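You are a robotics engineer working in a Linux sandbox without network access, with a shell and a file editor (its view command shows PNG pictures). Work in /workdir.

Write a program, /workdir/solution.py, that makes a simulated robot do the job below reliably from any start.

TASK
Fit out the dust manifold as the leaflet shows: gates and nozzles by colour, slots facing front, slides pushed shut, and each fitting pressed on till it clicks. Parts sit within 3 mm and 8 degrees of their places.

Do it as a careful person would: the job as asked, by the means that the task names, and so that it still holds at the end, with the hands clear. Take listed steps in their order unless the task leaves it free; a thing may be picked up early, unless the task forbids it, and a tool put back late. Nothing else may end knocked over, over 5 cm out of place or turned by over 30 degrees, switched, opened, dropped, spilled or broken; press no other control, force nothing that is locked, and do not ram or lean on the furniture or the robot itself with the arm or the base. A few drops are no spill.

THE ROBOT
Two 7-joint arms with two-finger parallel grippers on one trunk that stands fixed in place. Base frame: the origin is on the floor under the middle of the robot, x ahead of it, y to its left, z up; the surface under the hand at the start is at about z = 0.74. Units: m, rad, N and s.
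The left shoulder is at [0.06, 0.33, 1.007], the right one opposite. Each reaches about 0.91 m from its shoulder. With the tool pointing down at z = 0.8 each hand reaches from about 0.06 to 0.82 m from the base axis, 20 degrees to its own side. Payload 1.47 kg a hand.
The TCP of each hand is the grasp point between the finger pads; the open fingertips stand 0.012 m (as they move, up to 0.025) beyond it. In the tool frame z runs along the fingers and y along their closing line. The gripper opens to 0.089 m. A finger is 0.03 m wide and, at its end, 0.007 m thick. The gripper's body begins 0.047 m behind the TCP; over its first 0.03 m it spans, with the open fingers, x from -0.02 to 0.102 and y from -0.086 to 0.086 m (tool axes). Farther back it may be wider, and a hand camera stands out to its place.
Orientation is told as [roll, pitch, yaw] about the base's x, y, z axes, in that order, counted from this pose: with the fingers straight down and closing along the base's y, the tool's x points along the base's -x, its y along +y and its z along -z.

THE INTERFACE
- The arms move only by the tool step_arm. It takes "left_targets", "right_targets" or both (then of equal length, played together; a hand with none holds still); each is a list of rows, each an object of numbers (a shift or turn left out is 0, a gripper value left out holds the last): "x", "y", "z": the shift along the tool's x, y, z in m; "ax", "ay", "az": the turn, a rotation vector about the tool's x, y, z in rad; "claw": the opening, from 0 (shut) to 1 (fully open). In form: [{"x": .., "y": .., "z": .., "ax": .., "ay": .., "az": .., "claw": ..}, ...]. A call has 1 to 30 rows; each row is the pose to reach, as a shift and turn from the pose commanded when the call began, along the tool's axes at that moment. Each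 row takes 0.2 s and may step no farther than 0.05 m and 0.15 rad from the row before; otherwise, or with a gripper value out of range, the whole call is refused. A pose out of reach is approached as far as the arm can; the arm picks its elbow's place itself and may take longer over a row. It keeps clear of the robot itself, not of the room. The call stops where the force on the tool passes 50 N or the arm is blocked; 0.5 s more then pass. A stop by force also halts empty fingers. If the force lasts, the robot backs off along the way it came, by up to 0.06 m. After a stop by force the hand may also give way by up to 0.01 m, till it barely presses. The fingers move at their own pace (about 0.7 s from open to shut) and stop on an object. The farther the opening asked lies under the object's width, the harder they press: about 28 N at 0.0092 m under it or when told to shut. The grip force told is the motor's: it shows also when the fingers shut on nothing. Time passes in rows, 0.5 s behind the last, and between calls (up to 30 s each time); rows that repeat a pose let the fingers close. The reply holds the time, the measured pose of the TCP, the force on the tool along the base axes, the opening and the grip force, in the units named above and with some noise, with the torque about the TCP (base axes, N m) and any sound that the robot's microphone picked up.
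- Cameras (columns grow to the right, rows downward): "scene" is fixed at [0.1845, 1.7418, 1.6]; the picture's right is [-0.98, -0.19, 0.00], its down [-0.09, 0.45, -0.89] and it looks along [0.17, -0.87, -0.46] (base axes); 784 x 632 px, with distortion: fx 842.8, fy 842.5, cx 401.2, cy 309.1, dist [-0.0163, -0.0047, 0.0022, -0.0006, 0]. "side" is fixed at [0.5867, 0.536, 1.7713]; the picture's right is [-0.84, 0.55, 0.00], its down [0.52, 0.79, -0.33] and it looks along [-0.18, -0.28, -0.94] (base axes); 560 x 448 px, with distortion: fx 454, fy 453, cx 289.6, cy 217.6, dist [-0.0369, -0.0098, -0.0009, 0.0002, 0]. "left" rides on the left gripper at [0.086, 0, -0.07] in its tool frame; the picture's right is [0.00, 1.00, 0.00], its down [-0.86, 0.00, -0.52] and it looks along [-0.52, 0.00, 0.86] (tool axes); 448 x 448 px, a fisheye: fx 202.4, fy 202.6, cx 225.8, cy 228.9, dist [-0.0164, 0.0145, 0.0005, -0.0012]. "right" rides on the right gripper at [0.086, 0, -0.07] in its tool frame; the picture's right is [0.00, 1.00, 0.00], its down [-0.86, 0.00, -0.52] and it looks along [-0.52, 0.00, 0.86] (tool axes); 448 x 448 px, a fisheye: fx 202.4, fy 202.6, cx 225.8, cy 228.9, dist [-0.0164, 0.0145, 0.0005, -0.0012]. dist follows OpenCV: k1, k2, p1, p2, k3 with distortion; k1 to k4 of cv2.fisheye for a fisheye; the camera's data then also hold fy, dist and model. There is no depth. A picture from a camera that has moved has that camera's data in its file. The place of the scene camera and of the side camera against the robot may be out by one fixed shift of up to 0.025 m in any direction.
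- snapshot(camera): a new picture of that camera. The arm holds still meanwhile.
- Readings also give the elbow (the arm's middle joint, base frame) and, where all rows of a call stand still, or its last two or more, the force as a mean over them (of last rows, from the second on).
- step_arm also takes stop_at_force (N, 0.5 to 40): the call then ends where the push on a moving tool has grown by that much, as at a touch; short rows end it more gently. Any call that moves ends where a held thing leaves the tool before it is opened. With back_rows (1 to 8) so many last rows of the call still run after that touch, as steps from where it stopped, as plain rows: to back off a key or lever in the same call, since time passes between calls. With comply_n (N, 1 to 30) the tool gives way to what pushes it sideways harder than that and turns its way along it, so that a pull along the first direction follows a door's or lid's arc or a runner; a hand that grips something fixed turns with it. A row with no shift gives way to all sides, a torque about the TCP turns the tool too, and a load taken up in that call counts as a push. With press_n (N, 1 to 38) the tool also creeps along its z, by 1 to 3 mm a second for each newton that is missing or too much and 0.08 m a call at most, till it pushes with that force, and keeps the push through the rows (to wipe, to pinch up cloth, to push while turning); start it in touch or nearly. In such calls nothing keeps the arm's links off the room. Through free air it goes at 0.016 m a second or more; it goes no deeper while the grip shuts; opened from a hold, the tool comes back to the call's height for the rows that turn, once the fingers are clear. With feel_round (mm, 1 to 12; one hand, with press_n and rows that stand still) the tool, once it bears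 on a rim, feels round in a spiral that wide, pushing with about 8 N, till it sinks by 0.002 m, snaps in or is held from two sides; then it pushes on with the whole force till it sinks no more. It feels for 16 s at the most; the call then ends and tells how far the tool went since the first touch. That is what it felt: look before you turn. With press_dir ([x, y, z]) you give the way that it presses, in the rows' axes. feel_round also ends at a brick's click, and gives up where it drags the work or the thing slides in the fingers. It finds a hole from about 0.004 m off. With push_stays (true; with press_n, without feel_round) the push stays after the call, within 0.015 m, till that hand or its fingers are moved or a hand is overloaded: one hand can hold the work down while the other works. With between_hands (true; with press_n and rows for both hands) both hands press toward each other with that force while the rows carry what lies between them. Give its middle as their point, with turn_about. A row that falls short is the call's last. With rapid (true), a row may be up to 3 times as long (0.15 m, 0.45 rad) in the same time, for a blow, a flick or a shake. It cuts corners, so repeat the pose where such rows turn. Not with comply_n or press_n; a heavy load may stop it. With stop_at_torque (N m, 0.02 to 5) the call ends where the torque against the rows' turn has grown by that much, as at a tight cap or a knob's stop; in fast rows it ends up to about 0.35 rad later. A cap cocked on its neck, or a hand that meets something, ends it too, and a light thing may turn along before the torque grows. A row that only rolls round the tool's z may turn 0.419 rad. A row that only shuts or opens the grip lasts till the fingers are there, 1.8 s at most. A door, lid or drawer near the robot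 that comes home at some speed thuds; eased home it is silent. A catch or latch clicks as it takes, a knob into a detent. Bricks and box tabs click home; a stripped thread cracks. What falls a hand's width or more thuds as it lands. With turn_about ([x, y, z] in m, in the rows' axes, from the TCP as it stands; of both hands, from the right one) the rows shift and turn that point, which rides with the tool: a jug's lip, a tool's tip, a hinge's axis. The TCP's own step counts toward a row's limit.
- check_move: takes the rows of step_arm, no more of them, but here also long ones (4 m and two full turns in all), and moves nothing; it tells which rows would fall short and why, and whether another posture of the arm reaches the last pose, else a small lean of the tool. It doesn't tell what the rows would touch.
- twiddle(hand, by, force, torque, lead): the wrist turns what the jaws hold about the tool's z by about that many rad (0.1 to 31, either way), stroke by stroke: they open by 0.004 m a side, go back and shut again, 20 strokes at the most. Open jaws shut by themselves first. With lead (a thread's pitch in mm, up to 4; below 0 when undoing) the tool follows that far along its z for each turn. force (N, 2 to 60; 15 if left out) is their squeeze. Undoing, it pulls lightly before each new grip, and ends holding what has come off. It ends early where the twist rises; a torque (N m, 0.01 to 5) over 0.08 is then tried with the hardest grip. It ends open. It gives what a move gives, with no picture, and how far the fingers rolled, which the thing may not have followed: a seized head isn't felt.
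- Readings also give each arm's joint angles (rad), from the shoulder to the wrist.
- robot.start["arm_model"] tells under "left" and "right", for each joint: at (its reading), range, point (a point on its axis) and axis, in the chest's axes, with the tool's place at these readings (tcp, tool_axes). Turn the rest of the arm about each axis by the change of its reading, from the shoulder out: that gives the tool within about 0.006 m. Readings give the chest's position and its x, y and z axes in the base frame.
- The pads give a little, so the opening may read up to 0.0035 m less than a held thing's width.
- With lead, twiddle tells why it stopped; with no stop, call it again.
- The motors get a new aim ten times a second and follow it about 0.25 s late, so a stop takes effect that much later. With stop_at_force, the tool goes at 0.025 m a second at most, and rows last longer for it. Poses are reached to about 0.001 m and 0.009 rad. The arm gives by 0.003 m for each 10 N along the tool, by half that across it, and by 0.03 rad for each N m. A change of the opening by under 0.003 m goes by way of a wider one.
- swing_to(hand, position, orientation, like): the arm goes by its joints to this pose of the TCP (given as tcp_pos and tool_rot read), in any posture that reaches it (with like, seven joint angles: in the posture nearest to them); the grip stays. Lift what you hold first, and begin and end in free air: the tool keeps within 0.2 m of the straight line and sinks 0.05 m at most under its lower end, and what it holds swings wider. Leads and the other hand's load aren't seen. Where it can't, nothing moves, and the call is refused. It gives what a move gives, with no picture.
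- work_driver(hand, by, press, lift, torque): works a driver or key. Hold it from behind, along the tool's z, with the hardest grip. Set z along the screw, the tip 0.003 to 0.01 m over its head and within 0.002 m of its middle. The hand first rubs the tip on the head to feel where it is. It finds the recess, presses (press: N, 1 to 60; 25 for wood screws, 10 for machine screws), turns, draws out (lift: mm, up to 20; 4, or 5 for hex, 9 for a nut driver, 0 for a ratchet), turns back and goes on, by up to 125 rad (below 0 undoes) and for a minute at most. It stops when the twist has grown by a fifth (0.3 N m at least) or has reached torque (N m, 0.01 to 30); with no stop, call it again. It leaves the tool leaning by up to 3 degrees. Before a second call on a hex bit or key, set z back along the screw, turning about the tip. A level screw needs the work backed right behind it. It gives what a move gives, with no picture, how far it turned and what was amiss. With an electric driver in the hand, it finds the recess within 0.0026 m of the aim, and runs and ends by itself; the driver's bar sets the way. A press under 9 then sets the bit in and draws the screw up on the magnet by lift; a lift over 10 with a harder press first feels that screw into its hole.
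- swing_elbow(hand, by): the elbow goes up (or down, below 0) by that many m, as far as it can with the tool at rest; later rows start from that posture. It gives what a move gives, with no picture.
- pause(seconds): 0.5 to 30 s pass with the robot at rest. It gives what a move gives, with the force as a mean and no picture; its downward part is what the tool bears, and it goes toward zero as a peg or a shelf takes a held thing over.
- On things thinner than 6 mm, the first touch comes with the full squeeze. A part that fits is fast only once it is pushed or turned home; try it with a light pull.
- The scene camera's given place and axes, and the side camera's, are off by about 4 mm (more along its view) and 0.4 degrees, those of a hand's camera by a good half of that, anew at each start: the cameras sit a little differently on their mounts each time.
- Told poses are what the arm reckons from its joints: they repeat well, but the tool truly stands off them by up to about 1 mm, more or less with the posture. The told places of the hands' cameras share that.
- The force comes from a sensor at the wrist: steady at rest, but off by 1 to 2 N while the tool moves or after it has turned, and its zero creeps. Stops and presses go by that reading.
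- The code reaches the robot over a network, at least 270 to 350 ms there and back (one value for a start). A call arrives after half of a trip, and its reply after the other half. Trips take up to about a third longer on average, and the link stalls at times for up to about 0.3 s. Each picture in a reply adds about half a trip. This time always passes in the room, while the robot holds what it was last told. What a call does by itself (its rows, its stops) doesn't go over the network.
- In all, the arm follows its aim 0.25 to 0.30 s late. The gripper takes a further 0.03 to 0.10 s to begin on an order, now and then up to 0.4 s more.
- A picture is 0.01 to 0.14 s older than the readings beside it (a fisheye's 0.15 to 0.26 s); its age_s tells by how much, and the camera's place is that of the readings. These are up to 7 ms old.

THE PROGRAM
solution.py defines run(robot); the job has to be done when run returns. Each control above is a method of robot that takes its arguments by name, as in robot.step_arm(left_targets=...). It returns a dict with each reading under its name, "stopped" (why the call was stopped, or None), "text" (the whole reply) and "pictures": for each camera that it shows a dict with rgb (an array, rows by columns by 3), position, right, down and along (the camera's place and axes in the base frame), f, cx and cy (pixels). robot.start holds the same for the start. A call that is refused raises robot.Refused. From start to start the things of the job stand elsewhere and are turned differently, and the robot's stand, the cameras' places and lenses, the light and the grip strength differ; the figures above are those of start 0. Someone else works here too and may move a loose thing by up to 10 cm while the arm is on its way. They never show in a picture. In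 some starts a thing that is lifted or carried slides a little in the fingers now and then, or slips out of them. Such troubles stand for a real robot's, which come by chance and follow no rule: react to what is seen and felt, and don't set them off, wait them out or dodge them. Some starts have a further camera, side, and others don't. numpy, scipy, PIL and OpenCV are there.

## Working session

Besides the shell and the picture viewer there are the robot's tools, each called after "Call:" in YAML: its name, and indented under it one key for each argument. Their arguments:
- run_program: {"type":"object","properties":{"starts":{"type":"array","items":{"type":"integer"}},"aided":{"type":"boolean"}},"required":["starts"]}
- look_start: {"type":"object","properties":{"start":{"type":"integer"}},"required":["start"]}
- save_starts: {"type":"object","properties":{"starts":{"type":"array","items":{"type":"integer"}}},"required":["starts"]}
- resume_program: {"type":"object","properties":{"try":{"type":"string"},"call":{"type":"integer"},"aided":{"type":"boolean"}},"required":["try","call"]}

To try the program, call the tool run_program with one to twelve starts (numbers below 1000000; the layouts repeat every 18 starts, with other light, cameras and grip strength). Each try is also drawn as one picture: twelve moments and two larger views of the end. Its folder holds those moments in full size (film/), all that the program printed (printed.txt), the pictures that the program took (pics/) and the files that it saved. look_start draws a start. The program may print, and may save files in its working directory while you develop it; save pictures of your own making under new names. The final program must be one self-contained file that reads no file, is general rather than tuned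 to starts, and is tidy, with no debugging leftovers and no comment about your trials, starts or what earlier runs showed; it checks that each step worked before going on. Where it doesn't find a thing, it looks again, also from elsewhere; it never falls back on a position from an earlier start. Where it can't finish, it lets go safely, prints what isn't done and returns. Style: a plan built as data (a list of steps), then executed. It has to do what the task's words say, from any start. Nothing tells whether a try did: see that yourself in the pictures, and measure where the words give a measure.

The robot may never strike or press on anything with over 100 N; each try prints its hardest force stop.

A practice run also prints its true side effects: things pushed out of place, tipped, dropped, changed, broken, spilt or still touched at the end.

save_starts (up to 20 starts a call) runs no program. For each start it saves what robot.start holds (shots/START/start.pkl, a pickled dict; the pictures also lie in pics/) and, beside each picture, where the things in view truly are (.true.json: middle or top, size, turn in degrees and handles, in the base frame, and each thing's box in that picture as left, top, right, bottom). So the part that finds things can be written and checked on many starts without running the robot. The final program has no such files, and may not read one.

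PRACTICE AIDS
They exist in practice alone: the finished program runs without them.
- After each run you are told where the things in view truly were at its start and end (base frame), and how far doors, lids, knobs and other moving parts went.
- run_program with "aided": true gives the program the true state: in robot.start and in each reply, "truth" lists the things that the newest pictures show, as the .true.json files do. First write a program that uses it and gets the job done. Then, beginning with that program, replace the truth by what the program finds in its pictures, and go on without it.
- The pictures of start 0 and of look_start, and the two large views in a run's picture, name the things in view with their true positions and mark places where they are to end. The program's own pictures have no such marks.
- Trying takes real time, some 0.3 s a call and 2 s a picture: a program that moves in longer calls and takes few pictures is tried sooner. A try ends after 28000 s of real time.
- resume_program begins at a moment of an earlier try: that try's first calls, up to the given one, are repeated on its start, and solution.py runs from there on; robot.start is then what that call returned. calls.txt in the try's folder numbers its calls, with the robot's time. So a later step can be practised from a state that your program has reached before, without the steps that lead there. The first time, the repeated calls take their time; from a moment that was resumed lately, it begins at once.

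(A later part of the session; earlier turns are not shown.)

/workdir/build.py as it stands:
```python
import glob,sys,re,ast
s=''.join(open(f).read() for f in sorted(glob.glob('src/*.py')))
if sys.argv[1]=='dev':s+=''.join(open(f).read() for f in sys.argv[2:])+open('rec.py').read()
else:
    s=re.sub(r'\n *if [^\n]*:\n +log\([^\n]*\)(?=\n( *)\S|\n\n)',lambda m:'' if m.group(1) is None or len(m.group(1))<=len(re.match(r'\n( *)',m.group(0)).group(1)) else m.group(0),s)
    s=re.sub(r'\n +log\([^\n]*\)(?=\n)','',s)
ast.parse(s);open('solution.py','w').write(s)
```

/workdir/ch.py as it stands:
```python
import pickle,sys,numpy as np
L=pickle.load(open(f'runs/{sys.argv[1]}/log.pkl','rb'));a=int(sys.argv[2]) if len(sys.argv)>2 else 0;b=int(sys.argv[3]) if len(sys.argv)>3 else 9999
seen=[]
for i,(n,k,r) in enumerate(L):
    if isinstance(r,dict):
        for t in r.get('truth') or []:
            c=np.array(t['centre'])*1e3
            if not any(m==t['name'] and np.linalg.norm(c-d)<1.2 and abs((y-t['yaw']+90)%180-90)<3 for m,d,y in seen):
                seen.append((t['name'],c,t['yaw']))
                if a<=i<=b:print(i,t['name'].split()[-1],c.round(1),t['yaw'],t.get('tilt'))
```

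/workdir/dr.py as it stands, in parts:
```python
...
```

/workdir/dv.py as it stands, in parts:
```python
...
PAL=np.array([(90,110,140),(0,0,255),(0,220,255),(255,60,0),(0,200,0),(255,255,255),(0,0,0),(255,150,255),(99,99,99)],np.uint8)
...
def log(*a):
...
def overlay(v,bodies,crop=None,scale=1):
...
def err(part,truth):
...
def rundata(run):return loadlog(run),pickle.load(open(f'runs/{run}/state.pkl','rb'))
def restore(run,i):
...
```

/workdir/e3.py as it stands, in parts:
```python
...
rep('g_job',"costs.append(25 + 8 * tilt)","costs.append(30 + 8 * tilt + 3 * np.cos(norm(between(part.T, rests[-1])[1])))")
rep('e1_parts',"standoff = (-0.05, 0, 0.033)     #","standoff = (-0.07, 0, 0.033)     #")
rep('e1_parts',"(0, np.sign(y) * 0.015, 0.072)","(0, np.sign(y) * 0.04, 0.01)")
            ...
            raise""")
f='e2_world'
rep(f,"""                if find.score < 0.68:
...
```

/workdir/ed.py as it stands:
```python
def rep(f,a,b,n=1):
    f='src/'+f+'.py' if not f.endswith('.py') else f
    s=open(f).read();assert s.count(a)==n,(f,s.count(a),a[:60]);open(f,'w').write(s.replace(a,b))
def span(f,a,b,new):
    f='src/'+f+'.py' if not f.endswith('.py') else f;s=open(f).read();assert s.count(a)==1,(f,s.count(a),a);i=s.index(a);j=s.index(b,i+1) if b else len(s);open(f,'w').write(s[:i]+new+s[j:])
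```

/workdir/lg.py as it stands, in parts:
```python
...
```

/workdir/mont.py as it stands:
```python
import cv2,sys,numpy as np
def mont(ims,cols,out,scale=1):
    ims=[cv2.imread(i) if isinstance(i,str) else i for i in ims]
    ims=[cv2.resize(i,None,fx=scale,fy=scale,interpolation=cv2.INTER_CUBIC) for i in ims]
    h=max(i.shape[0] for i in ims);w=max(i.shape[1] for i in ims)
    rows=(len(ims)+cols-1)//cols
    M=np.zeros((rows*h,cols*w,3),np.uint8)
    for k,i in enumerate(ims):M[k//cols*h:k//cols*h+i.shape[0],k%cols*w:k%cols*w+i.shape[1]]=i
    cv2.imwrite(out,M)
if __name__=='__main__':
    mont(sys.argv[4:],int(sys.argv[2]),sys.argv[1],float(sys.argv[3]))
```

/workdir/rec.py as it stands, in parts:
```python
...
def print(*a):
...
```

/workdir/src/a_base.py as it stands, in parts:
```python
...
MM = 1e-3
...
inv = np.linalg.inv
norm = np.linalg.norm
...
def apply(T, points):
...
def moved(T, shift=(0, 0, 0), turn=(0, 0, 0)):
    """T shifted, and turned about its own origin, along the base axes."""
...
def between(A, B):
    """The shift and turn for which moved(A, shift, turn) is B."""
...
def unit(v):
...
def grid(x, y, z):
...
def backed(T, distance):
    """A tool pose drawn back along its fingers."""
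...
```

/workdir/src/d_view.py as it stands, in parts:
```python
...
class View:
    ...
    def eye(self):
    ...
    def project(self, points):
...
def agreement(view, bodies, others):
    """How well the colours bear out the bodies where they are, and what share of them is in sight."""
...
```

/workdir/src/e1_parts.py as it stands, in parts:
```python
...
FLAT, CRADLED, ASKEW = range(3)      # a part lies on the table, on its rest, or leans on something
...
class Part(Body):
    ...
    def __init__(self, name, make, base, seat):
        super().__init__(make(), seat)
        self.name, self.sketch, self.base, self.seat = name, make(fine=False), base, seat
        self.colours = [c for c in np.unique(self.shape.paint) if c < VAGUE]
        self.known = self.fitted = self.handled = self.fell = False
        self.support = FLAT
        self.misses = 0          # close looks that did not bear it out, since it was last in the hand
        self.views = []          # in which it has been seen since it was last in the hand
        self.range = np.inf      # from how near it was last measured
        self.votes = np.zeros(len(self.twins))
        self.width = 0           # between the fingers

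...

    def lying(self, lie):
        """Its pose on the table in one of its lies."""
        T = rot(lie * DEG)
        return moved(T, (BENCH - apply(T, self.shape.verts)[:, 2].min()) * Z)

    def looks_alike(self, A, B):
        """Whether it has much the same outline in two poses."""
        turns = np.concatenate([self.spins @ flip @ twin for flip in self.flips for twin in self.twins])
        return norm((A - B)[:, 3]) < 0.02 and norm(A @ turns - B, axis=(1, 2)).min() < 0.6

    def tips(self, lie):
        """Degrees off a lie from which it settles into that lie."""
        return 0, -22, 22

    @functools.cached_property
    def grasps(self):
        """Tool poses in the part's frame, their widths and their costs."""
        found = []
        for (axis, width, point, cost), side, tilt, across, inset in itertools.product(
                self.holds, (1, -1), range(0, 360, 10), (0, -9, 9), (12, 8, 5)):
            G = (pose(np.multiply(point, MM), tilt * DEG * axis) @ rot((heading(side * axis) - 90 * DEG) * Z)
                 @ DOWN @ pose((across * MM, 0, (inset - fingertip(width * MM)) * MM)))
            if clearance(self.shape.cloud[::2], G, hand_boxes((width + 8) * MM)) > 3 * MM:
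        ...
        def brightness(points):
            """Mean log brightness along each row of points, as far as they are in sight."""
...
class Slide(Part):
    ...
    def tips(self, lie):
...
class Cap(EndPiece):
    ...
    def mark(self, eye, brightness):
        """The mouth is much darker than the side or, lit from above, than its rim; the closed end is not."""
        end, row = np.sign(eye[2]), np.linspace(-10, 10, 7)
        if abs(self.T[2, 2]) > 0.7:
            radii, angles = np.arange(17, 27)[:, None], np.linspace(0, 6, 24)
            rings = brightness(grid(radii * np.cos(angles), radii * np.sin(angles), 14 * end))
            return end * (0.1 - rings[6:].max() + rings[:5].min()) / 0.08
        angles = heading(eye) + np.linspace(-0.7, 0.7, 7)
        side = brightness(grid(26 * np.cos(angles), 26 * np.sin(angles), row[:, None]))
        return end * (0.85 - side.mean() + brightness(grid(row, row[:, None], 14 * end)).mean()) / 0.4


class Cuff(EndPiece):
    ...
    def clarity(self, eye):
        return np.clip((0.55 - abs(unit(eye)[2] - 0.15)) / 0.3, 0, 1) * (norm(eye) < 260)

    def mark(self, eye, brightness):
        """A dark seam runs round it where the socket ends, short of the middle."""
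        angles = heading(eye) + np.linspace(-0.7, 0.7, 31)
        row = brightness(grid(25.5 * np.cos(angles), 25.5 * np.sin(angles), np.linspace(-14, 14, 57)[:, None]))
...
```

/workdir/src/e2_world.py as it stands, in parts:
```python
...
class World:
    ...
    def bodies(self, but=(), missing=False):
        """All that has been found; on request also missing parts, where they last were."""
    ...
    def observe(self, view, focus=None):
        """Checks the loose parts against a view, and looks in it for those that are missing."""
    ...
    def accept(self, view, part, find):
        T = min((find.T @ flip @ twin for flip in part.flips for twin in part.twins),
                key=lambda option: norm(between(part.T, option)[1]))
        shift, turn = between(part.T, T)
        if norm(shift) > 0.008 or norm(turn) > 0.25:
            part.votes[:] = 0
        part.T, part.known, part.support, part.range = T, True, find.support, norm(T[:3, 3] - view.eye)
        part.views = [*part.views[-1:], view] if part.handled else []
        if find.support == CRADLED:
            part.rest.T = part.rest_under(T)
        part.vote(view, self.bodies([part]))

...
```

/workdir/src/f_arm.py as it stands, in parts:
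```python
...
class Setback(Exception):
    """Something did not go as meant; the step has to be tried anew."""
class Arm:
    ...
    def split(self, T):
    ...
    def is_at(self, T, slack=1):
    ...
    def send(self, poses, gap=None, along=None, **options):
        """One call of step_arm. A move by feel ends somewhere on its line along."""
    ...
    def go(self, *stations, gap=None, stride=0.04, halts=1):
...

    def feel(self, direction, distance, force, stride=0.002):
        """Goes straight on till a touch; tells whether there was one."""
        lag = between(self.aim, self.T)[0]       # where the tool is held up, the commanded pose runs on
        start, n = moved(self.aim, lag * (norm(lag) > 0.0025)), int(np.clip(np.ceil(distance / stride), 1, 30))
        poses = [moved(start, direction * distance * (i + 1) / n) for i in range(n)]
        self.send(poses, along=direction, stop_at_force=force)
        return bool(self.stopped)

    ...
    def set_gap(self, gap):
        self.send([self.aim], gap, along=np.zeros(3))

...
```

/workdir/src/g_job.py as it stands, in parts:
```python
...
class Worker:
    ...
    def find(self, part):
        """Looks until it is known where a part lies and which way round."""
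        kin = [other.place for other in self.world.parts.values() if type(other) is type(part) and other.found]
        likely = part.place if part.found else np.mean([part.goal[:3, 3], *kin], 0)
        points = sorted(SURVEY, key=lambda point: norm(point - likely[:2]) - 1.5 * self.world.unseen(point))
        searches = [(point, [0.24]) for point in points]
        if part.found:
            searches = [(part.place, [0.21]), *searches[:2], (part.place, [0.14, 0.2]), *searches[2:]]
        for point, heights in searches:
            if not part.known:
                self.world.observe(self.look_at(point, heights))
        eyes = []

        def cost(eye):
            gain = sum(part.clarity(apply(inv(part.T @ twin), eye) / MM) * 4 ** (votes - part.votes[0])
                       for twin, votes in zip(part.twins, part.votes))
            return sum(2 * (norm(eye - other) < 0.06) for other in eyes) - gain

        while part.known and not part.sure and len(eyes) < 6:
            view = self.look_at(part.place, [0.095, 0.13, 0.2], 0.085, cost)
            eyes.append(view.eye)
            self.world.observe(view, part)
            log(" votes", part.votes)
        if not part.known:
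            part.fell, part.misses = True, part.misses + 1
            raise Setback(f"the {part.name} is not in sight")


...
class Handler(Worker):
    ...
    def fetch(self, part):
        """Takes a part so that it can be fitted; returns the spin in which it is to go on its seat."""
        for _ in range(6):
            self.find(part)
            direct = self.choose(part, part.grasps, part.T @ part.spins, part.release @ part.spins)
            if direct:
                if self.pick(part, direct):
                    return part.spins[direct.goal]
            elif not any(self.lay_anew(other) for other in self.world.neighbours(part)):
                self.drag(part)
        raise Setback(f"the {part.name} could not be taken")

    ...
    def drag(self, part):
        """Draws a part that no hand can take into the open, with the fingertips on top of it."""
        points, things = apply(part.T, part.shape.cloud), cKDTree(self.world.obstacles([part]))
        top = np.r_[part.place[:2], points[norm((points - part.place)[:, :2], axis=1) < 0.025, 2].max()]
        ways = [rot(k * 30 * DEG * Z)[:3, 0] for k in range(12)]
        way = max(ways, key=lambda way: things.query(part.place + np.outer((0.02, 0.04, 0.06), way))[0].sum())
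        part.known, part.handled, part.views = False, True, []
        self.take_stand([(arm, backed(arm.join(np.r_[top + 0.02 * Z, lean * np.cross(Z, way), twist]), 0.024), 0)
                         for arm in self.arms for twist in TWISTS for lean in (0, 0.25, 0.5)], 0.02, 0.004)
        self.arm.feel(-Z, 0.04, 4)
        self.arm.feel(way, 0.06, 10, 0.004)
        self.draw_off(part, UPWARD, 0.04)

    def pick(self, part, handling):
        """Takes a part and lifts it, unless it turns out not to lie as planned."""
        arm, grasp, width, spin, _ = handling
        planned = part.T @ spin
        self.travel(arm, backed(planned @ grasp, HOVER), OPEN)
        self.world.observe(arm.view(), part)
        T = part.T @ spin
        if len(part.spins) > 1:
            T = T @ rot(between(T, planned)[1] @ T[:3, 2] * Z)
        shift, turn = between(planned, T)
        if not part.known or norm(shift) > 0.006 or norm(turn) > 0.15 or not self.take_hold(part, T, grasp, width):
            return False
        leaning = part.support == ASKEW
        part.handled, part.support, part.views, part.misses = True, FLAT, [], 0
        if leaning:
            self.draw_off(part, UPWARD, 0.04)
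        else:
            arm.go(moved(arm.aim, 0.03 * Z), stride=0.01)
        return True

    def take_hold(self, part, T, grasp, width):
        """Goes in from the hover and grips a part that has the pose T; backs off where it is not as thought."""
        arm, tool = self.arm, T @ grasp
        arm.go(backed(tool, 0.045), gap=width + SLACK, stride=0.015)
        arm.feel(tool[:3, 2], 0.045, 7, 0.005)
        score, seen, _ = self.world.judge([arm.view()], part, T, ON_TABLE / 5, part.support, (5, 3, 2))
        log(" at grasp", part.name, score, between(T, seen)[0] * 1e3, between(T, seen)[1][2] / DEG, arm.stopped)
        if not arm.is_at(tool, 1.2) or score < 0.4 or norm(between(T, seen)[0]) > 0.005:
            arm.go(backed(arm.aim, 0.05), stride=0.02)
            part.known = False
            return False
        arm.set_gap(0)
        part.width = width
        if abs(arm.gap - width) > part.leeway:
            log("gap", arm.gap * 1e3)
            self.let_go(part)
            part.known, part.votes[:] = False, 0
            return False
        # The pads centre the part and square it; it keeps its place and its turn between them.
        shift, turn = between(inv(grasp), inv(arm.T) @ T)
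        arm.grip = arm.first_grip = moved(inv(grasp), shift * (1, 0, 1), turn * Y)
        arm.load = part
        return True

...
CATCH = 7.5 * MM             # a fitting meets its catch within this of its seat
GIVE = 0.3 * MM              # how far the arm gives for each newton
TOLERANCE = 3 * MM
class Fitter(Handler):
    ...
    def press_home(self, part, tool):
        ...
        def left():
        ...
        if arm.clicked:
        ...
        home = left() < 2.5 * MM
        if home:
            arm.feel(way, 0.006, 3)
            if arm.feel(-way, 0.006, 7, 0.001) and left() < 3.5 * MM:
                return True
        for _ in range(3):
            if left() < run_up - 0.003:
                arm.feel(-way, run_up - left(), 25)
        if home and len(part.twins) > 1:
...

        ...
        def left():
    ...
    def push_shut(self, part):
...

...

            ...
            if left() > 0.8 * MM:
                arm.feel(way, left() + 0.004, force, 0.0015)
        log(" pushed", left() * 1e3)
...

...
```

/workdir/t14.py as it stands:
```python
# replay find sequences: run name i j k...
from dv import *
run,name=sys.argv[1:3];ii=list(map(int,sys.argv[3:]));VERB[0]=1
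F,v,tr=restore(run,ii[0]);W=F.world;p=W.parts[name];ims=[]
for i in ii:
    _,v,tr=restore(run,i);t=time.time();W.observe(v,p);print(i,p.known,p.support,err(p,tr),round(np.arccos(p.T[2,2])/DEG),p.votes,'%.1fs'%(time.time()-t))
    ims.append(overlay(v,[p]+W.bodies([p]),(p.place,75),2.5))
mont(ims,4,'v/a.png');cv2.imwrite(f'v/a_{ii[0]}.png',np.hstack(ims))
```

```bash
cd /workdir && python - <<'E'
from ed import *
rep('g_job',"GIVE = 0.3 * MM ","GIVE = 0.9 * MM ")
rep('g_job',"arm.feel(way, left() + 0.004, force, 0.0015)","arm.feel(way, left() + (force - 1) * GIVE, force, 0.0015)")
rep('g_job',"""        if home:
            arm.feel(way, 0.006, 3)
            if arm.feel(-way, 0.006, 7, 0.001) and left() < 3.5 * MM:
                return True
""","""        if home and arm.feel(-way, 0.009, 6, 0.001) and left() < 3.5 * MM:
            return True          # no click was heard, but it withstands a light pull
""")
rep('g_job',"arm.feel(-way, run_up - left(), 25)","arm.feel(-way, run_up - left() + extra, 25)")
rep('g_job',"""        for _ in range(3):
            if left() < run_up - 0.003:""","""        for extra in (0, 0.005, 0.015):
            if left() < run_up - 0.003:""")
rep('f_arm','''        lag = between(self.aim, self.T)[0]       # where the tool is held up, the commanded pose runs on
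        start, n = moved(self.aim, lag * (norm(lag) > 0.0025)), int(np.clip(np.ceil(distance / stride), 1, 30))
''','''        start, n = self.eased(), int(np.clip(np.ceil(distance / stride), 1, 30))
''')
rep('f_arm','''    def feel(self, direction''','''    def eased(self):
        """The commanded pose, less what it has run on while the tool was held up."""
        lag = between(self.aim, self.T)[0]
        return moved(self.aim, lag * (norm(lag) > 0.0025))

    def feel(self, direction''')
rep('f_arm',"self.send([self.aim], gap, along=np.zeros(3))","self.send([self.eased()], gap, along=np.zeros(3))")
E
awk '$1>=163 && $1<=215' runs/013_start34/dev.txt | cut -c1-150;  python lg.py 013_start34 173 180 | cut -c1-150; echo; awk '$1>=50 && $1<=66' runs/013_start41/dev.txt | cut -c1-150; echo; awk '$1>=403 && $1<=446' runs/013_start42/dev.txt | cut -c1-150
```

```text
163 TESTDROP 16 30
163 PRINT shut the red gate with a slide: the red gate's slide left the fingers
175 found red gate's slide 0.82 [562.9 89.0 762.0] [0 -1.0 0] 0
177  plan left 13.22 60 [-0.08 -0.15 3.0] [0.15 0.09 5.9] [-26.5 -30.7 11.2] 6.00
179  see red gate's slide 0.62 [0.51 0.04 0] -0.06 0
179 lost red gate's slide 0.31
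188 found red gate's slide 0.85 [563.8 88.8 762.0] [0 -1.0 0] 0
190  plan left 13.09 52 [-0.08 -0.15 3.0] [0.15 0.09 5.9] [-26.5 -30.7 11.2] 6.00
192 lost red gate's slide 0.27
201 found red gate's slide 0.85 [564.0 88.7 762.0] [0 -1.0 0] 0
203  plan left 13.09 52 [-0.08 -0.15 3.1] [0.15 0.09 5.9] [-26.5 -30.7 11.2] 6.00
205 lost red gate's slide 0.26
214 found red gate's slide 0.86 [564.0 88.9 762.0] [0 -1 0] 0
173 check_move l every row is in reach
174 step_ l 15 t463| 620.1 119.3 979.2 | 0.006 0.003 0.841 |F -0 -0 -0 |g88.8 |q 0.5 0.4 -0.1 1.4 0.1 1.3 -2.0  
175 snapshot l
176 check_move l every row is in reach
177 check_move l every row is in reach
178 step_ l 21 t480| 573.5 113.4 867.1 | -0.002 0.173 2.647 |F 0 -0 0 |g88.8 |q 0.8 0.3 -0.4 2.0 0.2 0.7 -0.2  
179 snapshot l

50  press 13 -0.44 snap
54  manifold off [-0.25 -0.84 -0.08]
54 SEATED red gate 0.83 [0.04 -0.38 -0.81] [-0.05 -0.03 0.2]
57 lost yellow gate 0.39
57  votes [0 0 0 0]
57 PRINT press on the yellow gate, slot to the front: the yellow gate is not in sight
63 found yellow gate 0.75 [383.9 472.3 765.0] [0 0 1.0] 0
66  see yellow gate 0.78 [-0.54 1.1 0] 0.05 0
66  votes [0 0 -1.0 -1.0]

403 TESTDROP 5 13
403 PRINT press on the hose cuff: the hose cuff left the fingers
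409 found hose cuff 0.78 [715.3 -202.2 766.0] [0 0 1] 0
412  see hose cuff 0.81 [1.0 -0.42 -0] -1.13 0
412  votes [0.09 0]
416  see hose cuff 0.78 [-0.54 0.27 -0] 0.33 0
416  votes [0.26 0]
420  see hose cuff 0.76 [0.56 0.03 0] -0.42 0
420  votes [0.27 0]
423  see hose cuff 0.66 [0.31 0.3 -0] -0.45 0
423 lost hose cuff 0.59
423  votes [0.27 0]
423 PRINT press on the hose cuff: the hose cuff is not in sight
429 found hose cuff 0.81 [715.3 -202.1 766.0] [0 0 1.0] 0
432  see hose cuff 0.84 [0.43 -0.07 0] -0.06 0
432  votes [0.14 0]
436  see hose cuff 0.80 [0.27 -0.18 0] -0.24 0
436  votes [0.3 0]
440  see hose cuff 0.75 [0.69 -0.05 0] -1.34 0
440  votes [0.33 0]
443  see hose cuff 0.68 [-0.34 -0.27 0] 0.95 0
443  votes [0.48 0]
446  see hose cuff 0.62 [0.05 0.05 0] 0.11 0
446 lost hose cuff 0.51
446  votes [0.48 0]
446 PRINT press on the hose cuff: the hose cuff is not in sight
```

```bash
cd /workdir && cat > t22.py <<'E'
# overlay + labels at the believed pose: run:call:part ...
from dv import *
a=[];b=[]
for x in sys.argv[1:]:
    run,i,n=x.split(':');F,v,tr=restore(run.replace('_','_start'),int(i));W=F.world;p=W.parts[n];h=70
    a.append(overlay(v,[p]+W.bodies([p]),(p.place,h),2.5));c=np.round(v.project(p.place))
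    b.append(cv2.resize(cv2.getRectSubPix(PAL[v.labels],(2*h,2*h),tuple(map(float,c-.5))),None,fx=2.5,fy=2.5,interpolation=0));print(x,err(p,tr),agreement(v,[p],W.bodies([p])))
cv2.imwrite('v/a.png',np.vstack([np.hstack(a),np.hstack(b)]))
E
python t22.py "013_34:175:red gate's slide" "013_34:179:red gate's slide" "013_42:423:hose cuff" "013_42:446:hose cuff"; python ch.py 013_start41 40 60
```

```text
013_34:175:red gate's slide (array([14.46, 47.3 , 53.81]), np.float64(-177.13564992560816)) (np.float64(0.37895424038756126), np.float64(1.0))
013_34:179:red gate's slide (array([-0.08,  0.  ,  0.  ]), np.float64(-77.23557824847626)) (np.float64(0.311447475581318), np.float64(1.0))
013_42:423:hose cuff (array([ 1.35, -0.34, -0.  ]), np.float64(-77.00534635016005)) (np.float64(0.5878812965700845), np.float64(1.0))
013_42:446:hose cuff (array([ 1.37, -0.68,  0.  ]), np.float64(-164.5)) (np.float64(0.5051979872817428), np.float64(1.0))
45 gate [491. 338. 794.] -121.0 0
46 gate [520. 236. 871.] -90.0 0
48 gate [590. 235. 866.] -90.0 0
49 gate [590. 235. 840.] -90.0 0
56 gate [384. 472. 765.] -34.0 0
```

View /workdir/v/a.png

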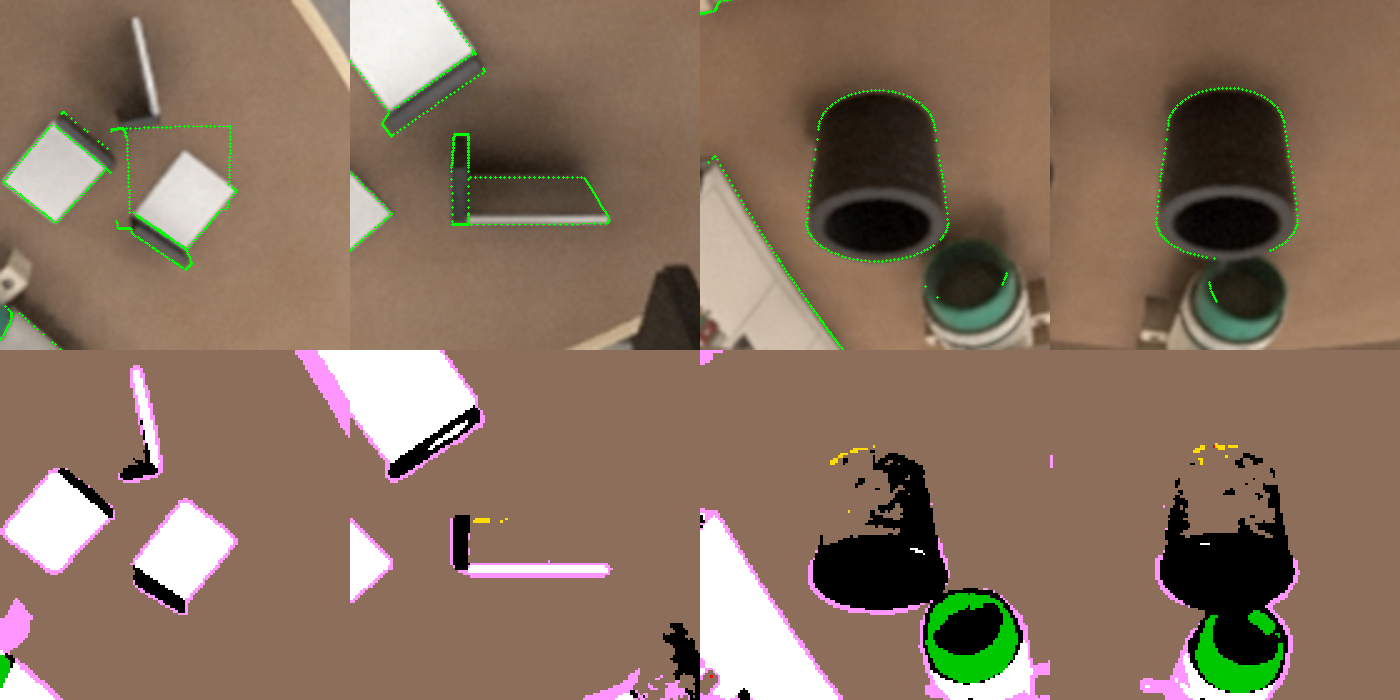

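```bash
cd /workdir && sed -i "s/^\(    *\)if 'left the fingers'/\1if 'skip' not in l and 'left the fingers'/" dr.py; cat dr.py | sed -n 4,8p | cut -c1-200; cat > t23.py <<'E'
from dv import *
for run,a,b in (('013_start42',403,440),('011_start30',645,665),('011_start31',487,510),('011_start27',544,570),('013_start39',335,356)):
    L,S=rundata(run);ii=[i for i in S if a<i<b];F,v,tr=restore(run,ii[0]);W=F.world;p=W.parts['hose cuff']
    for i in ii:
        _,v,tr=restore(run,i);W.observe(v,p);eye=apply(inv(p.T),v.eye)/MM;end=np.sign(eye[2])
        r,an=np.arange(15,29)[:,None],np.linspace(0,6,24)
        px=v.project(apply(p.T,grid(r*np.cos(an),r*np.sin(an),26*end)*MM));val=np.log(cv2.remap(v.rgb.sum(2),px.astype(np.float32),None,1)+6).mean(1)
        print(run[-2:],i,[t for t in tr if 'cuff' in t['name']][0].get('tilt'),int(norm(eye)),round(abs(unit(eye)[2]),2),np.round((val-val[:3].mean())*100).astype(int))
E
python t23.py
```

```text
    run=os.path.basename(d);L=pickle.load(open(d+'/log.pkl','rb'));T=open(d+'/dev.txt').read().splitlines()
    for a,l in enumerate(T):
        if 'skip' not in l and 'left the fingers' in l:
            i=int(l.split()[0]);n,k,r=L[i];key=l.split(' left the')[0].split()[-1].replace('gate','blast');side=k.get('hand') or list(k)[0][:-8]
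            before=[t for j in range(i) if isinstance(L[j][2],dict) for t in L[j][2].get('truth') or [] if key in t['name']]
42 409 0 265 0.95 [-1  0  0  0  5 19 42 62 73 76 75 75 80 86]
42 412 0 246 0.56 [ -8  -2  10  30  63 101 132 151 161 167 172 179 188 193]
42 416 0 244 0.55 [ -5  -3   8  32  72 119 152 173 186 194 202 210 217 221]
42 420 0 243 0.59 [ -7  -1   9  34  73 120 157 180 193 199 202 204 206 208]
42 423 0 217 0.63 [ -5   0   5  34  81 138 181 207 220 224 224 219 214 210]
42 429 0 266 0.9 [ -2   0   2   4  13  35  61  81  91  94  94  98 105 112]
42 432 0 245 0.56 [ -5  -3   8  32  68 107 135 154 164 169 172 177 183 188]
42 436 0 245 0.55 [ -7  -3   9  34  72 111 143 164 178 187 194 202 210 214]
30 651 163 296 0.72 [  1   0  -2  -4  -5  -8  -5  14  50  82 103 117 133 147]
30 654 163 215 0.81 [-10   0   9  15  19  21  29  61 104 129 135 150 174 187]
30 660 163 265 0.79 [  0   0   0   2   7  14  26  54  88 106 116 129 144 153]
30 663 163 239 0.8 [  1  -1  -1   3   8  16  32  58  90 113 129 146 168 178]
31 493 170 291 0.91 [-2  0  1  3  3  4  6 14 34 54 63 66 79 94]
31 496 170 372 0.83 [ -3  -1   4  11  20  28  38  53  74  90  96 102 116 133]
31 499 170 285 0.99 [  1   1  -1  -8 -17 -26 -43 -46 -24  -1  13  20  24  33]
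31 502 170 240 0.92 [-10  -2  11  22  32  38  36  33  43  61  77  86  96 114]
31 505 170 357 0.89 [-2  0  3  6  7  8 12 21 35 50 59 63 70 80]
31 508 170 212 0.66 [  0  -2   1   4   1 -10  13  85 139 161 160 158 177 201]
27 550 0 245 0.98 [ 1  1 -2 -2 -3  3 39 79 96 98 94 84 77 88]
27 553 0 245 0.57 [  4   0  -4   3  43 103 147 175 185 186 186 186 185 183]
27 556 0 218 0.63 [ -1  -2   2   5  19  74 137 169 178 179 179 182 184 182]
27 559 0 218 0.63 [  2   1  -3  -1  11  47 102 134 147 149 151 161 175 182]
27 562 0 217 0.63 [  1  -1  -1   2  11  52 106 138 147 146 147 161 181 193]
27 566 0 245 0.56 [ -1  -4   5  23  52 112 159 188 202 203 201 195 184 170]
39 341 167 294 0.75 [  1   0  -1  -1  -6 -12  -2  33  81 116 134 145 159 171]
39 344 167 243 0.36 [ -5  -1   5   9  17  28  47  79 105 118 124 130 138 144]
39 347 167 215 0.46 [  0   0   0   0   8  26  46  74 102 116 122 128 136 141]
39 350 167 215 0.47 [ -3  -1   4   7  12  16  22  46  81 106 123 136 148 155]
39 353 167 238 0.62 [  4   1  -5  -4   2   8  17  42  79 104 123 140 157 166]
```

```bash
cd /workdir && cat > e4.py <<'E'
from ed import *
f='e1_parts'
rep(f,'''    def tips(self, lie):
        return (0,)
''','''    def tips(self, lie):
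        return (0,)

    @property
    def on_end(self):
        return abs(self.T[2, 2]) > 0.7

    @staticmethod
    def rings(radii, z):
        angles = np.linspace(0, 6, 24)
        return grid(np.outer(radii, np.cos(angles)), np.outer(radii, np.sin(angles)), z)
''')
rep(f,'''        if abs(self.T[2, 2]) > 0.7:
            radii, angles = np.arange(17, 27)[:, None], np.linspace(0, 6, 24)
            rings = brightness(grid(radii * np.cos(angles), radii * np.sin(angles), 14 * end))
''','''        if self.on_end:
            rings = brightness(self.rings(range(17, 27), 14 * end))
''')
rep(f,'''        return np.clip((0.55 - abs(unit(eye)[2] - 0.15)) / 0.3, 0, 1) * (norm(eye) < 260)

    def mark(self, eye, brightness):
        """A dark seam runs round it where the socket ends, short of the middle."""
''','''        along = unit(eye)[2]
        sight = (0.2 - abs(abs(along) - 0.67)) / 0.08 if self.on_end else (0.55 - abs(along - 0.15)) / 0.3
        return np.clip(sight, 0, 1) * (norm(eye) < 260)

    def mark(self, eye, brightness):
        """The socket has the thinner wall, and a dark seam runs round where it ends, short of the middle."""
        if self.on_end:
            bore, wall, rim = brightness(self.rings((16, 21, 24.5), 26 * np.sign(eye[2])))
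            return np.sign(eye[2]) * (wall - 0.47 * bore - 0.53 * rim) / 0.25
''')
rep(f,"""        self.misses = 0          # close looks that did not bear it out, since it was last in the hand
""","")
rep(f,"""        self.views = []          # in which it has been seen since it was last in the hand
""","""        self.views = []          # in which it has been seen since it was last touched
        self.misses = 0          # how often it has been looked for in vain since then
        self.echoes = 0          # how often it has turned up again in the same pose
""")
rep(f,'''    def lying(self, lie):
        """Its pose''','''    def touch(self):
        """Notes that a hand has moved it."""
        self.handled, self.support, self.views, self.misses, self.echoes = True, FLAT, [], 0, 0

    def lying(self, lie):
        """Its pose''')
f='e2_world'
rep(f,"""        if norm(shift) > 0.008 or norm(turn) > 0.25:
            part.votes[:] = 0
""","""        if norm(shift) > 0.008 or not part.looks_alike(part.T, T):
            part.votes[:], part.echoes = 0, 0
        elif not part.known:
            part.echoes += 1
""")
rep(f,"""        shift, turn = between(part.T, T)
        if norm(shift) > 0.008""","""        if norm(between(part.T, T)[0]) > 0.008""")
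rep(f,"""        T = min((find.T @ flip @ twin for flip in part.flips for twin in part.twins),
                key=lambda option: norm(between(part.T, option)[1]))
""","""        T = min(find.T @ part.symmetries, key=lambda option: norm(option - part.T))
""")
rep('e1_parts','''        turns = np.concatenate([self.spins @ flip @ twin for flip in self.flips for twin in self.twins])
        return norm((A - B)[:, 3]) < 0.02 and norm(A @ turns - B''','''        return norm((A - B)[:, 3]) < 0.02 and norm(A @ self.symmetries - B''')
rep('e1_parts','''        self.known = self.fitted =''','''        self.symmetries = np.concatenate([self.spins @ flip @ twin for flip in self.flips for twin in self.twins])
        self.known = self.fitted =''')
rep(f,"""        if not part.known:
            log("lost", part.name, score)
""","""        part.known |= part.echoes > 1      # a glossy face may mirror the table from here
        if not part.known:
            log("lost", part.name, score)
""")
f='g_job'
rep(f,"        part.known, part.handled, part.views = False, True, []\n","        part.known = False\n        part.touch()\n")
rep(f,"        part.handled, part.support, part.views, part.misses = True, FLAT, [], 0\n","        part.touch()\n")
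rep(f,"""        if not arm.is_at(tool, 1.2) or score < 0.4 or norm(between(T, seen)[0]) > 0.005:
            arm.go(backed(arm.aim, 0.05), stride=0.02)
            part.known = False
""","""        if not arm.is_at(tool, 1.2) or part.echoes < 2 and (score < 0.4 or norm(between(T, seen)[0]) > 0.005):
            arm.go(backed(arm.aim, 0.05), stride=0.02)
            part.known = False
""")
rep(f,"part.known, part.votes[:] = False, 0\n","part.known, part.votes[:], part.echoes = False, 0, 0\n")
rep(f,'''"""Looks until it is known where a part lies and which way round."""''','''"""Looks until it is known where a part lies."""''')
rep(f,'''        eyes = []

        def cost(eye):
            gain''','''        if not part.known:
            part.fell, part.misses = True, part.misses + 1
            raise Setback(f"the {part.name} is not in sight")

    def examine(self, part):
        """Looks at a part from all sides until it is known which way round it lies."""
        eyes = []

        def cost(eye):
            gain''')
rep(f,'''            log(" votes", part.votes)
        if not part.known:
            part.fell, part.misses = True, part.misses + 1
            raise Setback(f"the {part.name} is not in sight")
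''','''            log(" votes", part.votes)
''')
rep(f,"""            self.find(part)
            direct""","""            self.find(part)
            self.examine(part)
            if not part.known:
                continue
            direct""")
E
python e4.py; (python t14.py 013_start42 "hose cuff" 409 412 416; python t14.py 013_start39 "hose cuff" 341 347 353 ;python t14.py 013_start34 "red gate's slide" 175 179 188 192 201 205) | grep -v " see"; python dr.py 013_start4 | tail -17 | cut -c1-70 | paste - -
```

```text
found hose cuff 0.78 [ 715.28 -202.22  766.  ] [0. 0. 1.] 0
409 True 0 (array([ 0.28, -0.22,  0.  ]), np.float64(-164.5)) 0 [0. 0.] 9.1s
412 True 0 (array([ 0.61, -0.26,  0.  ]), np.float64(-164.5)) 0 [ 1. -1.] 0.7s
416 True 0 (array([ 0.78, -0.37,  0.  ]), np.float64(-164.5)) 0 [ 2. -2.] 1.0s
found hose cuff 0.82 [ 655.1  -258.84  768.7 ] [-0.2   0.14  0.97] 2
341 True 2 (array([-0.9 , -0.84, -2.3 ]), np.float64(-94.59362377287154)) 14 [0. 0.] 1.0s
347 True 2 (array([-0.8 ,  1.13,  0.75]), np.float64(-90.05825319966802)) 13 [0. 0.] 0.4s
353 True 2 (array([-0.48,  0.81,  0.42]), np.float64(89.33752307947407)) 167 [ 1. -1.] 0.6s
found red gate's slide 0.82 [562.92  89.   762.  ] [ 0. -1.  0.] 0
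175 True 0 (array([-0.08,  0.  ,  0.  ]), np.float64(-77.23557824847626)) 90 [0.] 1.2s
lost red gate's slide 0.31
179 False 0 (array([-0.08,  0.  ,  0.  ]), np.float64(-77.23557824847626)) 90 [0.] 1.2s
found red gate's slide 0.85 [563.78  88.84 762.  ] [ 0. -1.  0.] 0
188 True 0 (array([ 0.78, -0.16,  0.  ]), np.float64(-76.90619059505165)) 90 [0.] 1.3s
lost red gate's slide 0.27
192 False 0 (array([ 0.78, -0.16,  0.  ]), np.float64(-76.90619059505165)) 90 [0.] 0.3s
found red gate's slide 0.85 [563.95  88.7  762.  ] [ 0. -1.  0.] 0
201 True 0 (array([ 0.95, -0.3 ,  0.  ]), np.float64(-76.80440911864743)) 90 [0.] 1.3s
205 True 0 (array([ 0.95, -0.3 ,  0.  ]), np.float64(-76.80440911864743)) 90 [0.] 0.1s
```

```bash
cd /workdir && sed -i 's/part.known |= part.echoes > 1      # a/part.known |= closely and part.echoes > 1      # a/' src/e2_world.py; python dr.py 013 | tail -18 | cut -c1-70 | paste - -; python sm.py 013 | cut -c1-260; python fs.py 013 | tail -15
```

```text
41 214 T slide 440,163,805 -> 436,203,754/7 	41 335 T cap 590,360,804 -> 575,416,754/180 
42 70 T blast 617,39,884 -> 554,-86,768/65 	42 128 REAL blast 692,-56,878 -> 570,10,765/180 
42 263 T slide 548,-35,858 -> 565,-22,751/0 	42 344 T nozzle 617,-55,935 -> 532,-241,763/99 thud
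42 403 T cuff 700,-235,805 -> 715,-202,766/0 	43 46 T blast 462,270,880 -> 462,279,768/0 
43 87 T blast 484,336,851 -> 459,342,768/65 	43 395 T slide 398,56,878 -> 387,76,751/0 
43 437 T nozzle 405,61,871 -> 416,3,767/0 	43 542 T nozzle 454,99,932 -> 448,222,762/101 
43 602 T cap 542,379,856 -> 571,338,754/0 	44 87 T blast 568,163,883 -> 510,47,765/0 thud
44 213 T slide 530,229,856 -> 558,252,751/0 	44 337 T cuff 656,-20,835 -> 169,-48,73/90 
45 86 T blast 605,131,862 -> 617,190,769/118 	45 217 T slide 553,106,900 -> 551,131,751/0 
013_start34 q1 1.0 q3 1.1 F 14@72 snaps 3 [(94, 'thud')] round 2 enter 0 nofollow 0 lost 30 elbow 5 refused []
013_start35 q1 1.2 q3 1.0 F 24@78 snaps 8 [(373, 'thud')] round 6 enter 3 nofollow 0 lost 6 elbow 12 refused []
013_start36 q1 2.0 q3 2.1 F 21@250 snaps 8 [(463, 'thud')] round 1 enter 3 nofollow 0 lost 6 elbow 15 refused []
013_start37 q1 1.1 q3 0.9 F 15@342 snaps 8 [] round 1 enter 8 nofollow 0 lost 1 elbow 9 refused []
013_start38 q1 1.0 q3 0.8 F 15@157 snaps 8 [(118, 'thud')] round 4 enter 3 nofollow 0 lost 2 elbow 11 refused []
013_start39 q1 1.3 q3 1.3 F 13@318 snaps 8 [(147, 'thud')] round 3 enter 3 nofollow 0 lost 0 elbow 11 refused []
013_start40 q1 1.0 q3 1.1 F 13@102 snaps 8 [(179, 'thud')] round 1 enter 3 nofollow 0 lost 2 elbow 15 refused []
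013_start41 q1 1.2 q3 1.0 F 13@433 snaps 8 [] round 0 enter 4 nofollow 1 lost 1 elbow 12 refused []
013_start42 q1 1.3 q3 1.2 F 15@154 snaps 7 [(344, 'thud')] round 3 enter 4 nofollow 0 lost 3 elbow 6 refused []
013_start43 q1 1.4 q3 1.9 F 12@623 snaps 7 [(438, 'thud')] round 2 enter 3 nofollow 0 lost 1 elbow 12 refused []
013_start44 q1 1.3 q3 1.4 F 12@262 snaps 7 [(87, 'thud'), (338, 'thud')] round 0 enter 4 nofollow 0 lost 2 elbow 16 refused []
013_start45 q1 1.2 q3 0.8 F 17@111 snaps 9 [(334, 'pop')] round 1 enter 3 nofollow 1 lost 3 elbow 3 refused []
start34 bl0.0/0:14 bl0.0/0:1R bl0.0/0:12
start35 bl0.0/0:1s bl0.0/0:1R bl0.0/0:1R no1.0/1:10 no0.0/1:1s no0.0/0:1R ca0.3/0:12 cu0.0/0:2s
start36 bl0.0/0:2s bl0.0/0:1R bl0.0/0:0s no0.0/1:11 no0.0/0:1s no0.0/0:11 ca0.3/0:11 cu0.0/0:1s
start37 bl0.0/0:1s bl0.0/0:1R bl0.0/0:1s no0.0/1:1s no0.0/0:1s no0.0/0:11 ca0.3/0:15 cu0.0/0:2s
start38 bl0.0/0:1s bl0.0/0:1R bl0.0/0:1R no1.4/1:1s no1.4/1:0R no0.0/1:9 ca0.3/0:11 cu0.0/0:13
start39 bl0.0/0:0R bl0.0/0:0R bl0.0/0:1R no0.0/0:12 no0.0/1:9 no1.4/2:9 ca0.3/0:13 cu0.0/0:11
start40 bl0.0/0:13 bl0.0/0:12 bl0.0/0:13 no0.0/1:1s no0.0/0:8 no0.0/1:10 ca0.3/0:1R cu0.0/0:12
start41 bl0.0/0:1s bl0.0/0:3s bl0.0/0:1s no1.4/2:1s no0.0/1:11 no1.4/2:12 ca0.3/0:12 cu0.0/0:13
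start42 bl0.0/0:13 bl0.0/0:0R bl0.0/0:1R no0.0/0:11 no0.0/0:9 no0.0/1:12 ca0.3/0:12
start43 bl0.0/0:2s bl0.0/0:1R bl0.0/0:1R no0.0/1:1s no0.0/0:11 ca0.3/0:12 cu0.0/0:1s
start44 bl0.0/0:1s bl0.0/0:1s bl0.0/0:3s no0.0/1:12 no0.0/1:10 no0.0/1:10 ca0.3/0:11
start45 bl0.0/0:11 bl0.0/0:1s bl0.0/0:16 no1.4/2:10 no1.0/0:5s no1.0/1:8 ca0.3/0:1s ca0.3/0:11 cu0.0/0:1s
```

```bash
cd /workdir && python ch.py 013_start43 434 445; python lg.py 013_start43 436 440 | cut -c1-120; python ch.py 013_start44 333 342; python lg.py 013_start44 335 340 | cut -c1-120; python lg.py 013_start45 329 336 | cut -c1-150; cat se.py | head -3; python se.py 013 | cut -c1-200
```

```text
436 nozzle [348. -97. 799.] -57.0 0
437 nozzle [257.  32. 242.] -102.0 141
438 nozzle [483. 226.  21.] -153.0 104
436 step_ l 5 t938| 348.0 -97.4 832.2 | 0.000 -0.002 0.208 |F -0 -0 -0 |g27.2 |q 1.0 0.3 -0.0 2.0 0.0 0.8 -2.0  
437 step_ l 12 t942| 405.0 60.8 871.0 | -0.002 0.004 0.568 |F -0 -0 -1 |g47.3 |q 0.8 0.0 -0.2 2.3 0.0 0.8 -1.9  
438 step_ l 11 t945| 375.8 83.7 999.7 | -0.002 0.003 0.565 |F 0 0 -0 |g47.3 |q 0.9 -0.3 -0.2 2.2 -0.0 1.2 -1.9 thud 
439 swing l 0 t948| 299.6 580.5 1052.0 | 0.000 0.004 2.002 |F 0 -0 -0 |g47.3 |q -0.7 -0.5 -0.0 2.2 -0.0 1.4 -1.9  
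335 cuff [704. -57. 773.] 6.0 90
336 cuff [703. -57. 803.] 5.0 90
337 cuff [574. -10. 767.] 172.0 90
338 cuff [169. -48.  73.] 76.0 90
335 step_ r 1 t872| 705.8 -81.1 784.3 | 0.002 -0.174 1.640 |F 0 0 -0 |g53.6 |q 0.3 1.0 0.1 1.1 0.1 1.0 1.8  
336 step_ r 5 t874| 705.8 -81.1 814.4 | 0.002 -0.173 1.640 |F 0 -0 -1 |g53.6 |q 0.3 0.9 0.1 1.1 0.1 1.1 1.8  
337 step_ r 7 t876| 656.2 -20.1 835.2 | 0.003 -0.173 1.585 |F -0 0 -0 |g73.2 |q 0.4 0.8 0.1 1.3 0.1 1.0 1.9  
338 step_ r 15 t880| 414.6 -145.2 1000.3 | 0.000 0.000 2.266 |F 1 -0 0 |g73.2 |q 0.4 -0.3 0.1 2.2 0.0 1.2 1.3 thud 
339 swing r 0 t885| 299.4 -580.3 1052.4 | 0.000 0.003 -2.006 |F 0 -0 -0 |g73.2 |q -0.7 -0.5 -0.1 2.2 -0.0 1.4 -1.9  
329 step_ l 8 stop_=13 t862| 690.1 370.4 797.1 | 0.002 0.005 -1.566 |F -1 10 2 |g53.6 |q -0.2 0.7 0.2 1.5 -0.2 0.9 1.6  
330 step_ l 8 stop_=19 t865| 689.9 370.4 797.1 | 0.002 0.005 -1.566 |F -0 10 0 |g53.6 |q -0.2 0.7 0.2 1.5 -0.2 0.9 1.6  
331 step_ l 10 stop_=25 t868| 689.7 370.2 797.0 | 0.002 0.007 -1.562 |F 0 12 0 |g53.6 |q -0.2 0.7 0.2 1.5 -0.2 0.9 1.6  
332 step_ l 3 stop_=3 t870| 690.1 369.3 796.6 | 0.002 0.005 -1.569 |F 1 1 -0 |g53.6 |q -0.2 0.7 0.2 1.5 -0.2 0.9 1.6 snap stopped in row 3 (left hand)
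333 step_ l 6 stop_=7 t872| 690.1 369.5 796.5 | 0.002 -0.007 -1.571 |F 1 -6 -2 |g53.6 |q -0.2 0.7 0.2 1.5 -0.2 0.9 1.6  
334 step_ l 16 stop_=25 t876| 690.2 399.6 796.1 | -0.003 -0.004 -1.571 |F -0 -0 -0 |g53.6 |q -0.3 0.8 0.2 1.5 -0.2 0.9 1.6 pop 
335 step_ l 21 t892| 544.6 246.4 840.9 | -0.005 -0.003 -1.567 |F 0 -0 -0 |g53.6 |q -0.1 0.3 0.3 2.1 -0.1 0.8 1.8  
import pickle,sys,glob,numpy as np
rows=[]
for d in sorted(sum((glob.glob(f'runs/{p}_*') for p in sys.argv[1].split(',')),[])):
Counter({(0, True, 849, 1): 20, (0, True, 850, 1): 6, (0, False, 849, 0): 2, (1, False, 850, 0): 1, (2, False, 848, 0): 1, (3, False, 851, 0): 1, (4, False, 850, 0): 1, (5, True, 849, 0): 1, (0, True,
Counter({0: 10, -2: 7, -1: 6, -3: 5, 1: 1})
[(0, False, 849, 0, 0, '3/37', 224, '50.0'), (1, False, 850, 0, 0, '3/37', 227, '50.2'), (2, False, 848, 0, 0, '3/37', 230, '50.9'), (0, False, 850, 0, 0, '3/41', 233, '49.5'), (1, False, 851, 1, 0, '
```

```bash
cd /workdir && python build.py dev
```

```text
(no output)
```

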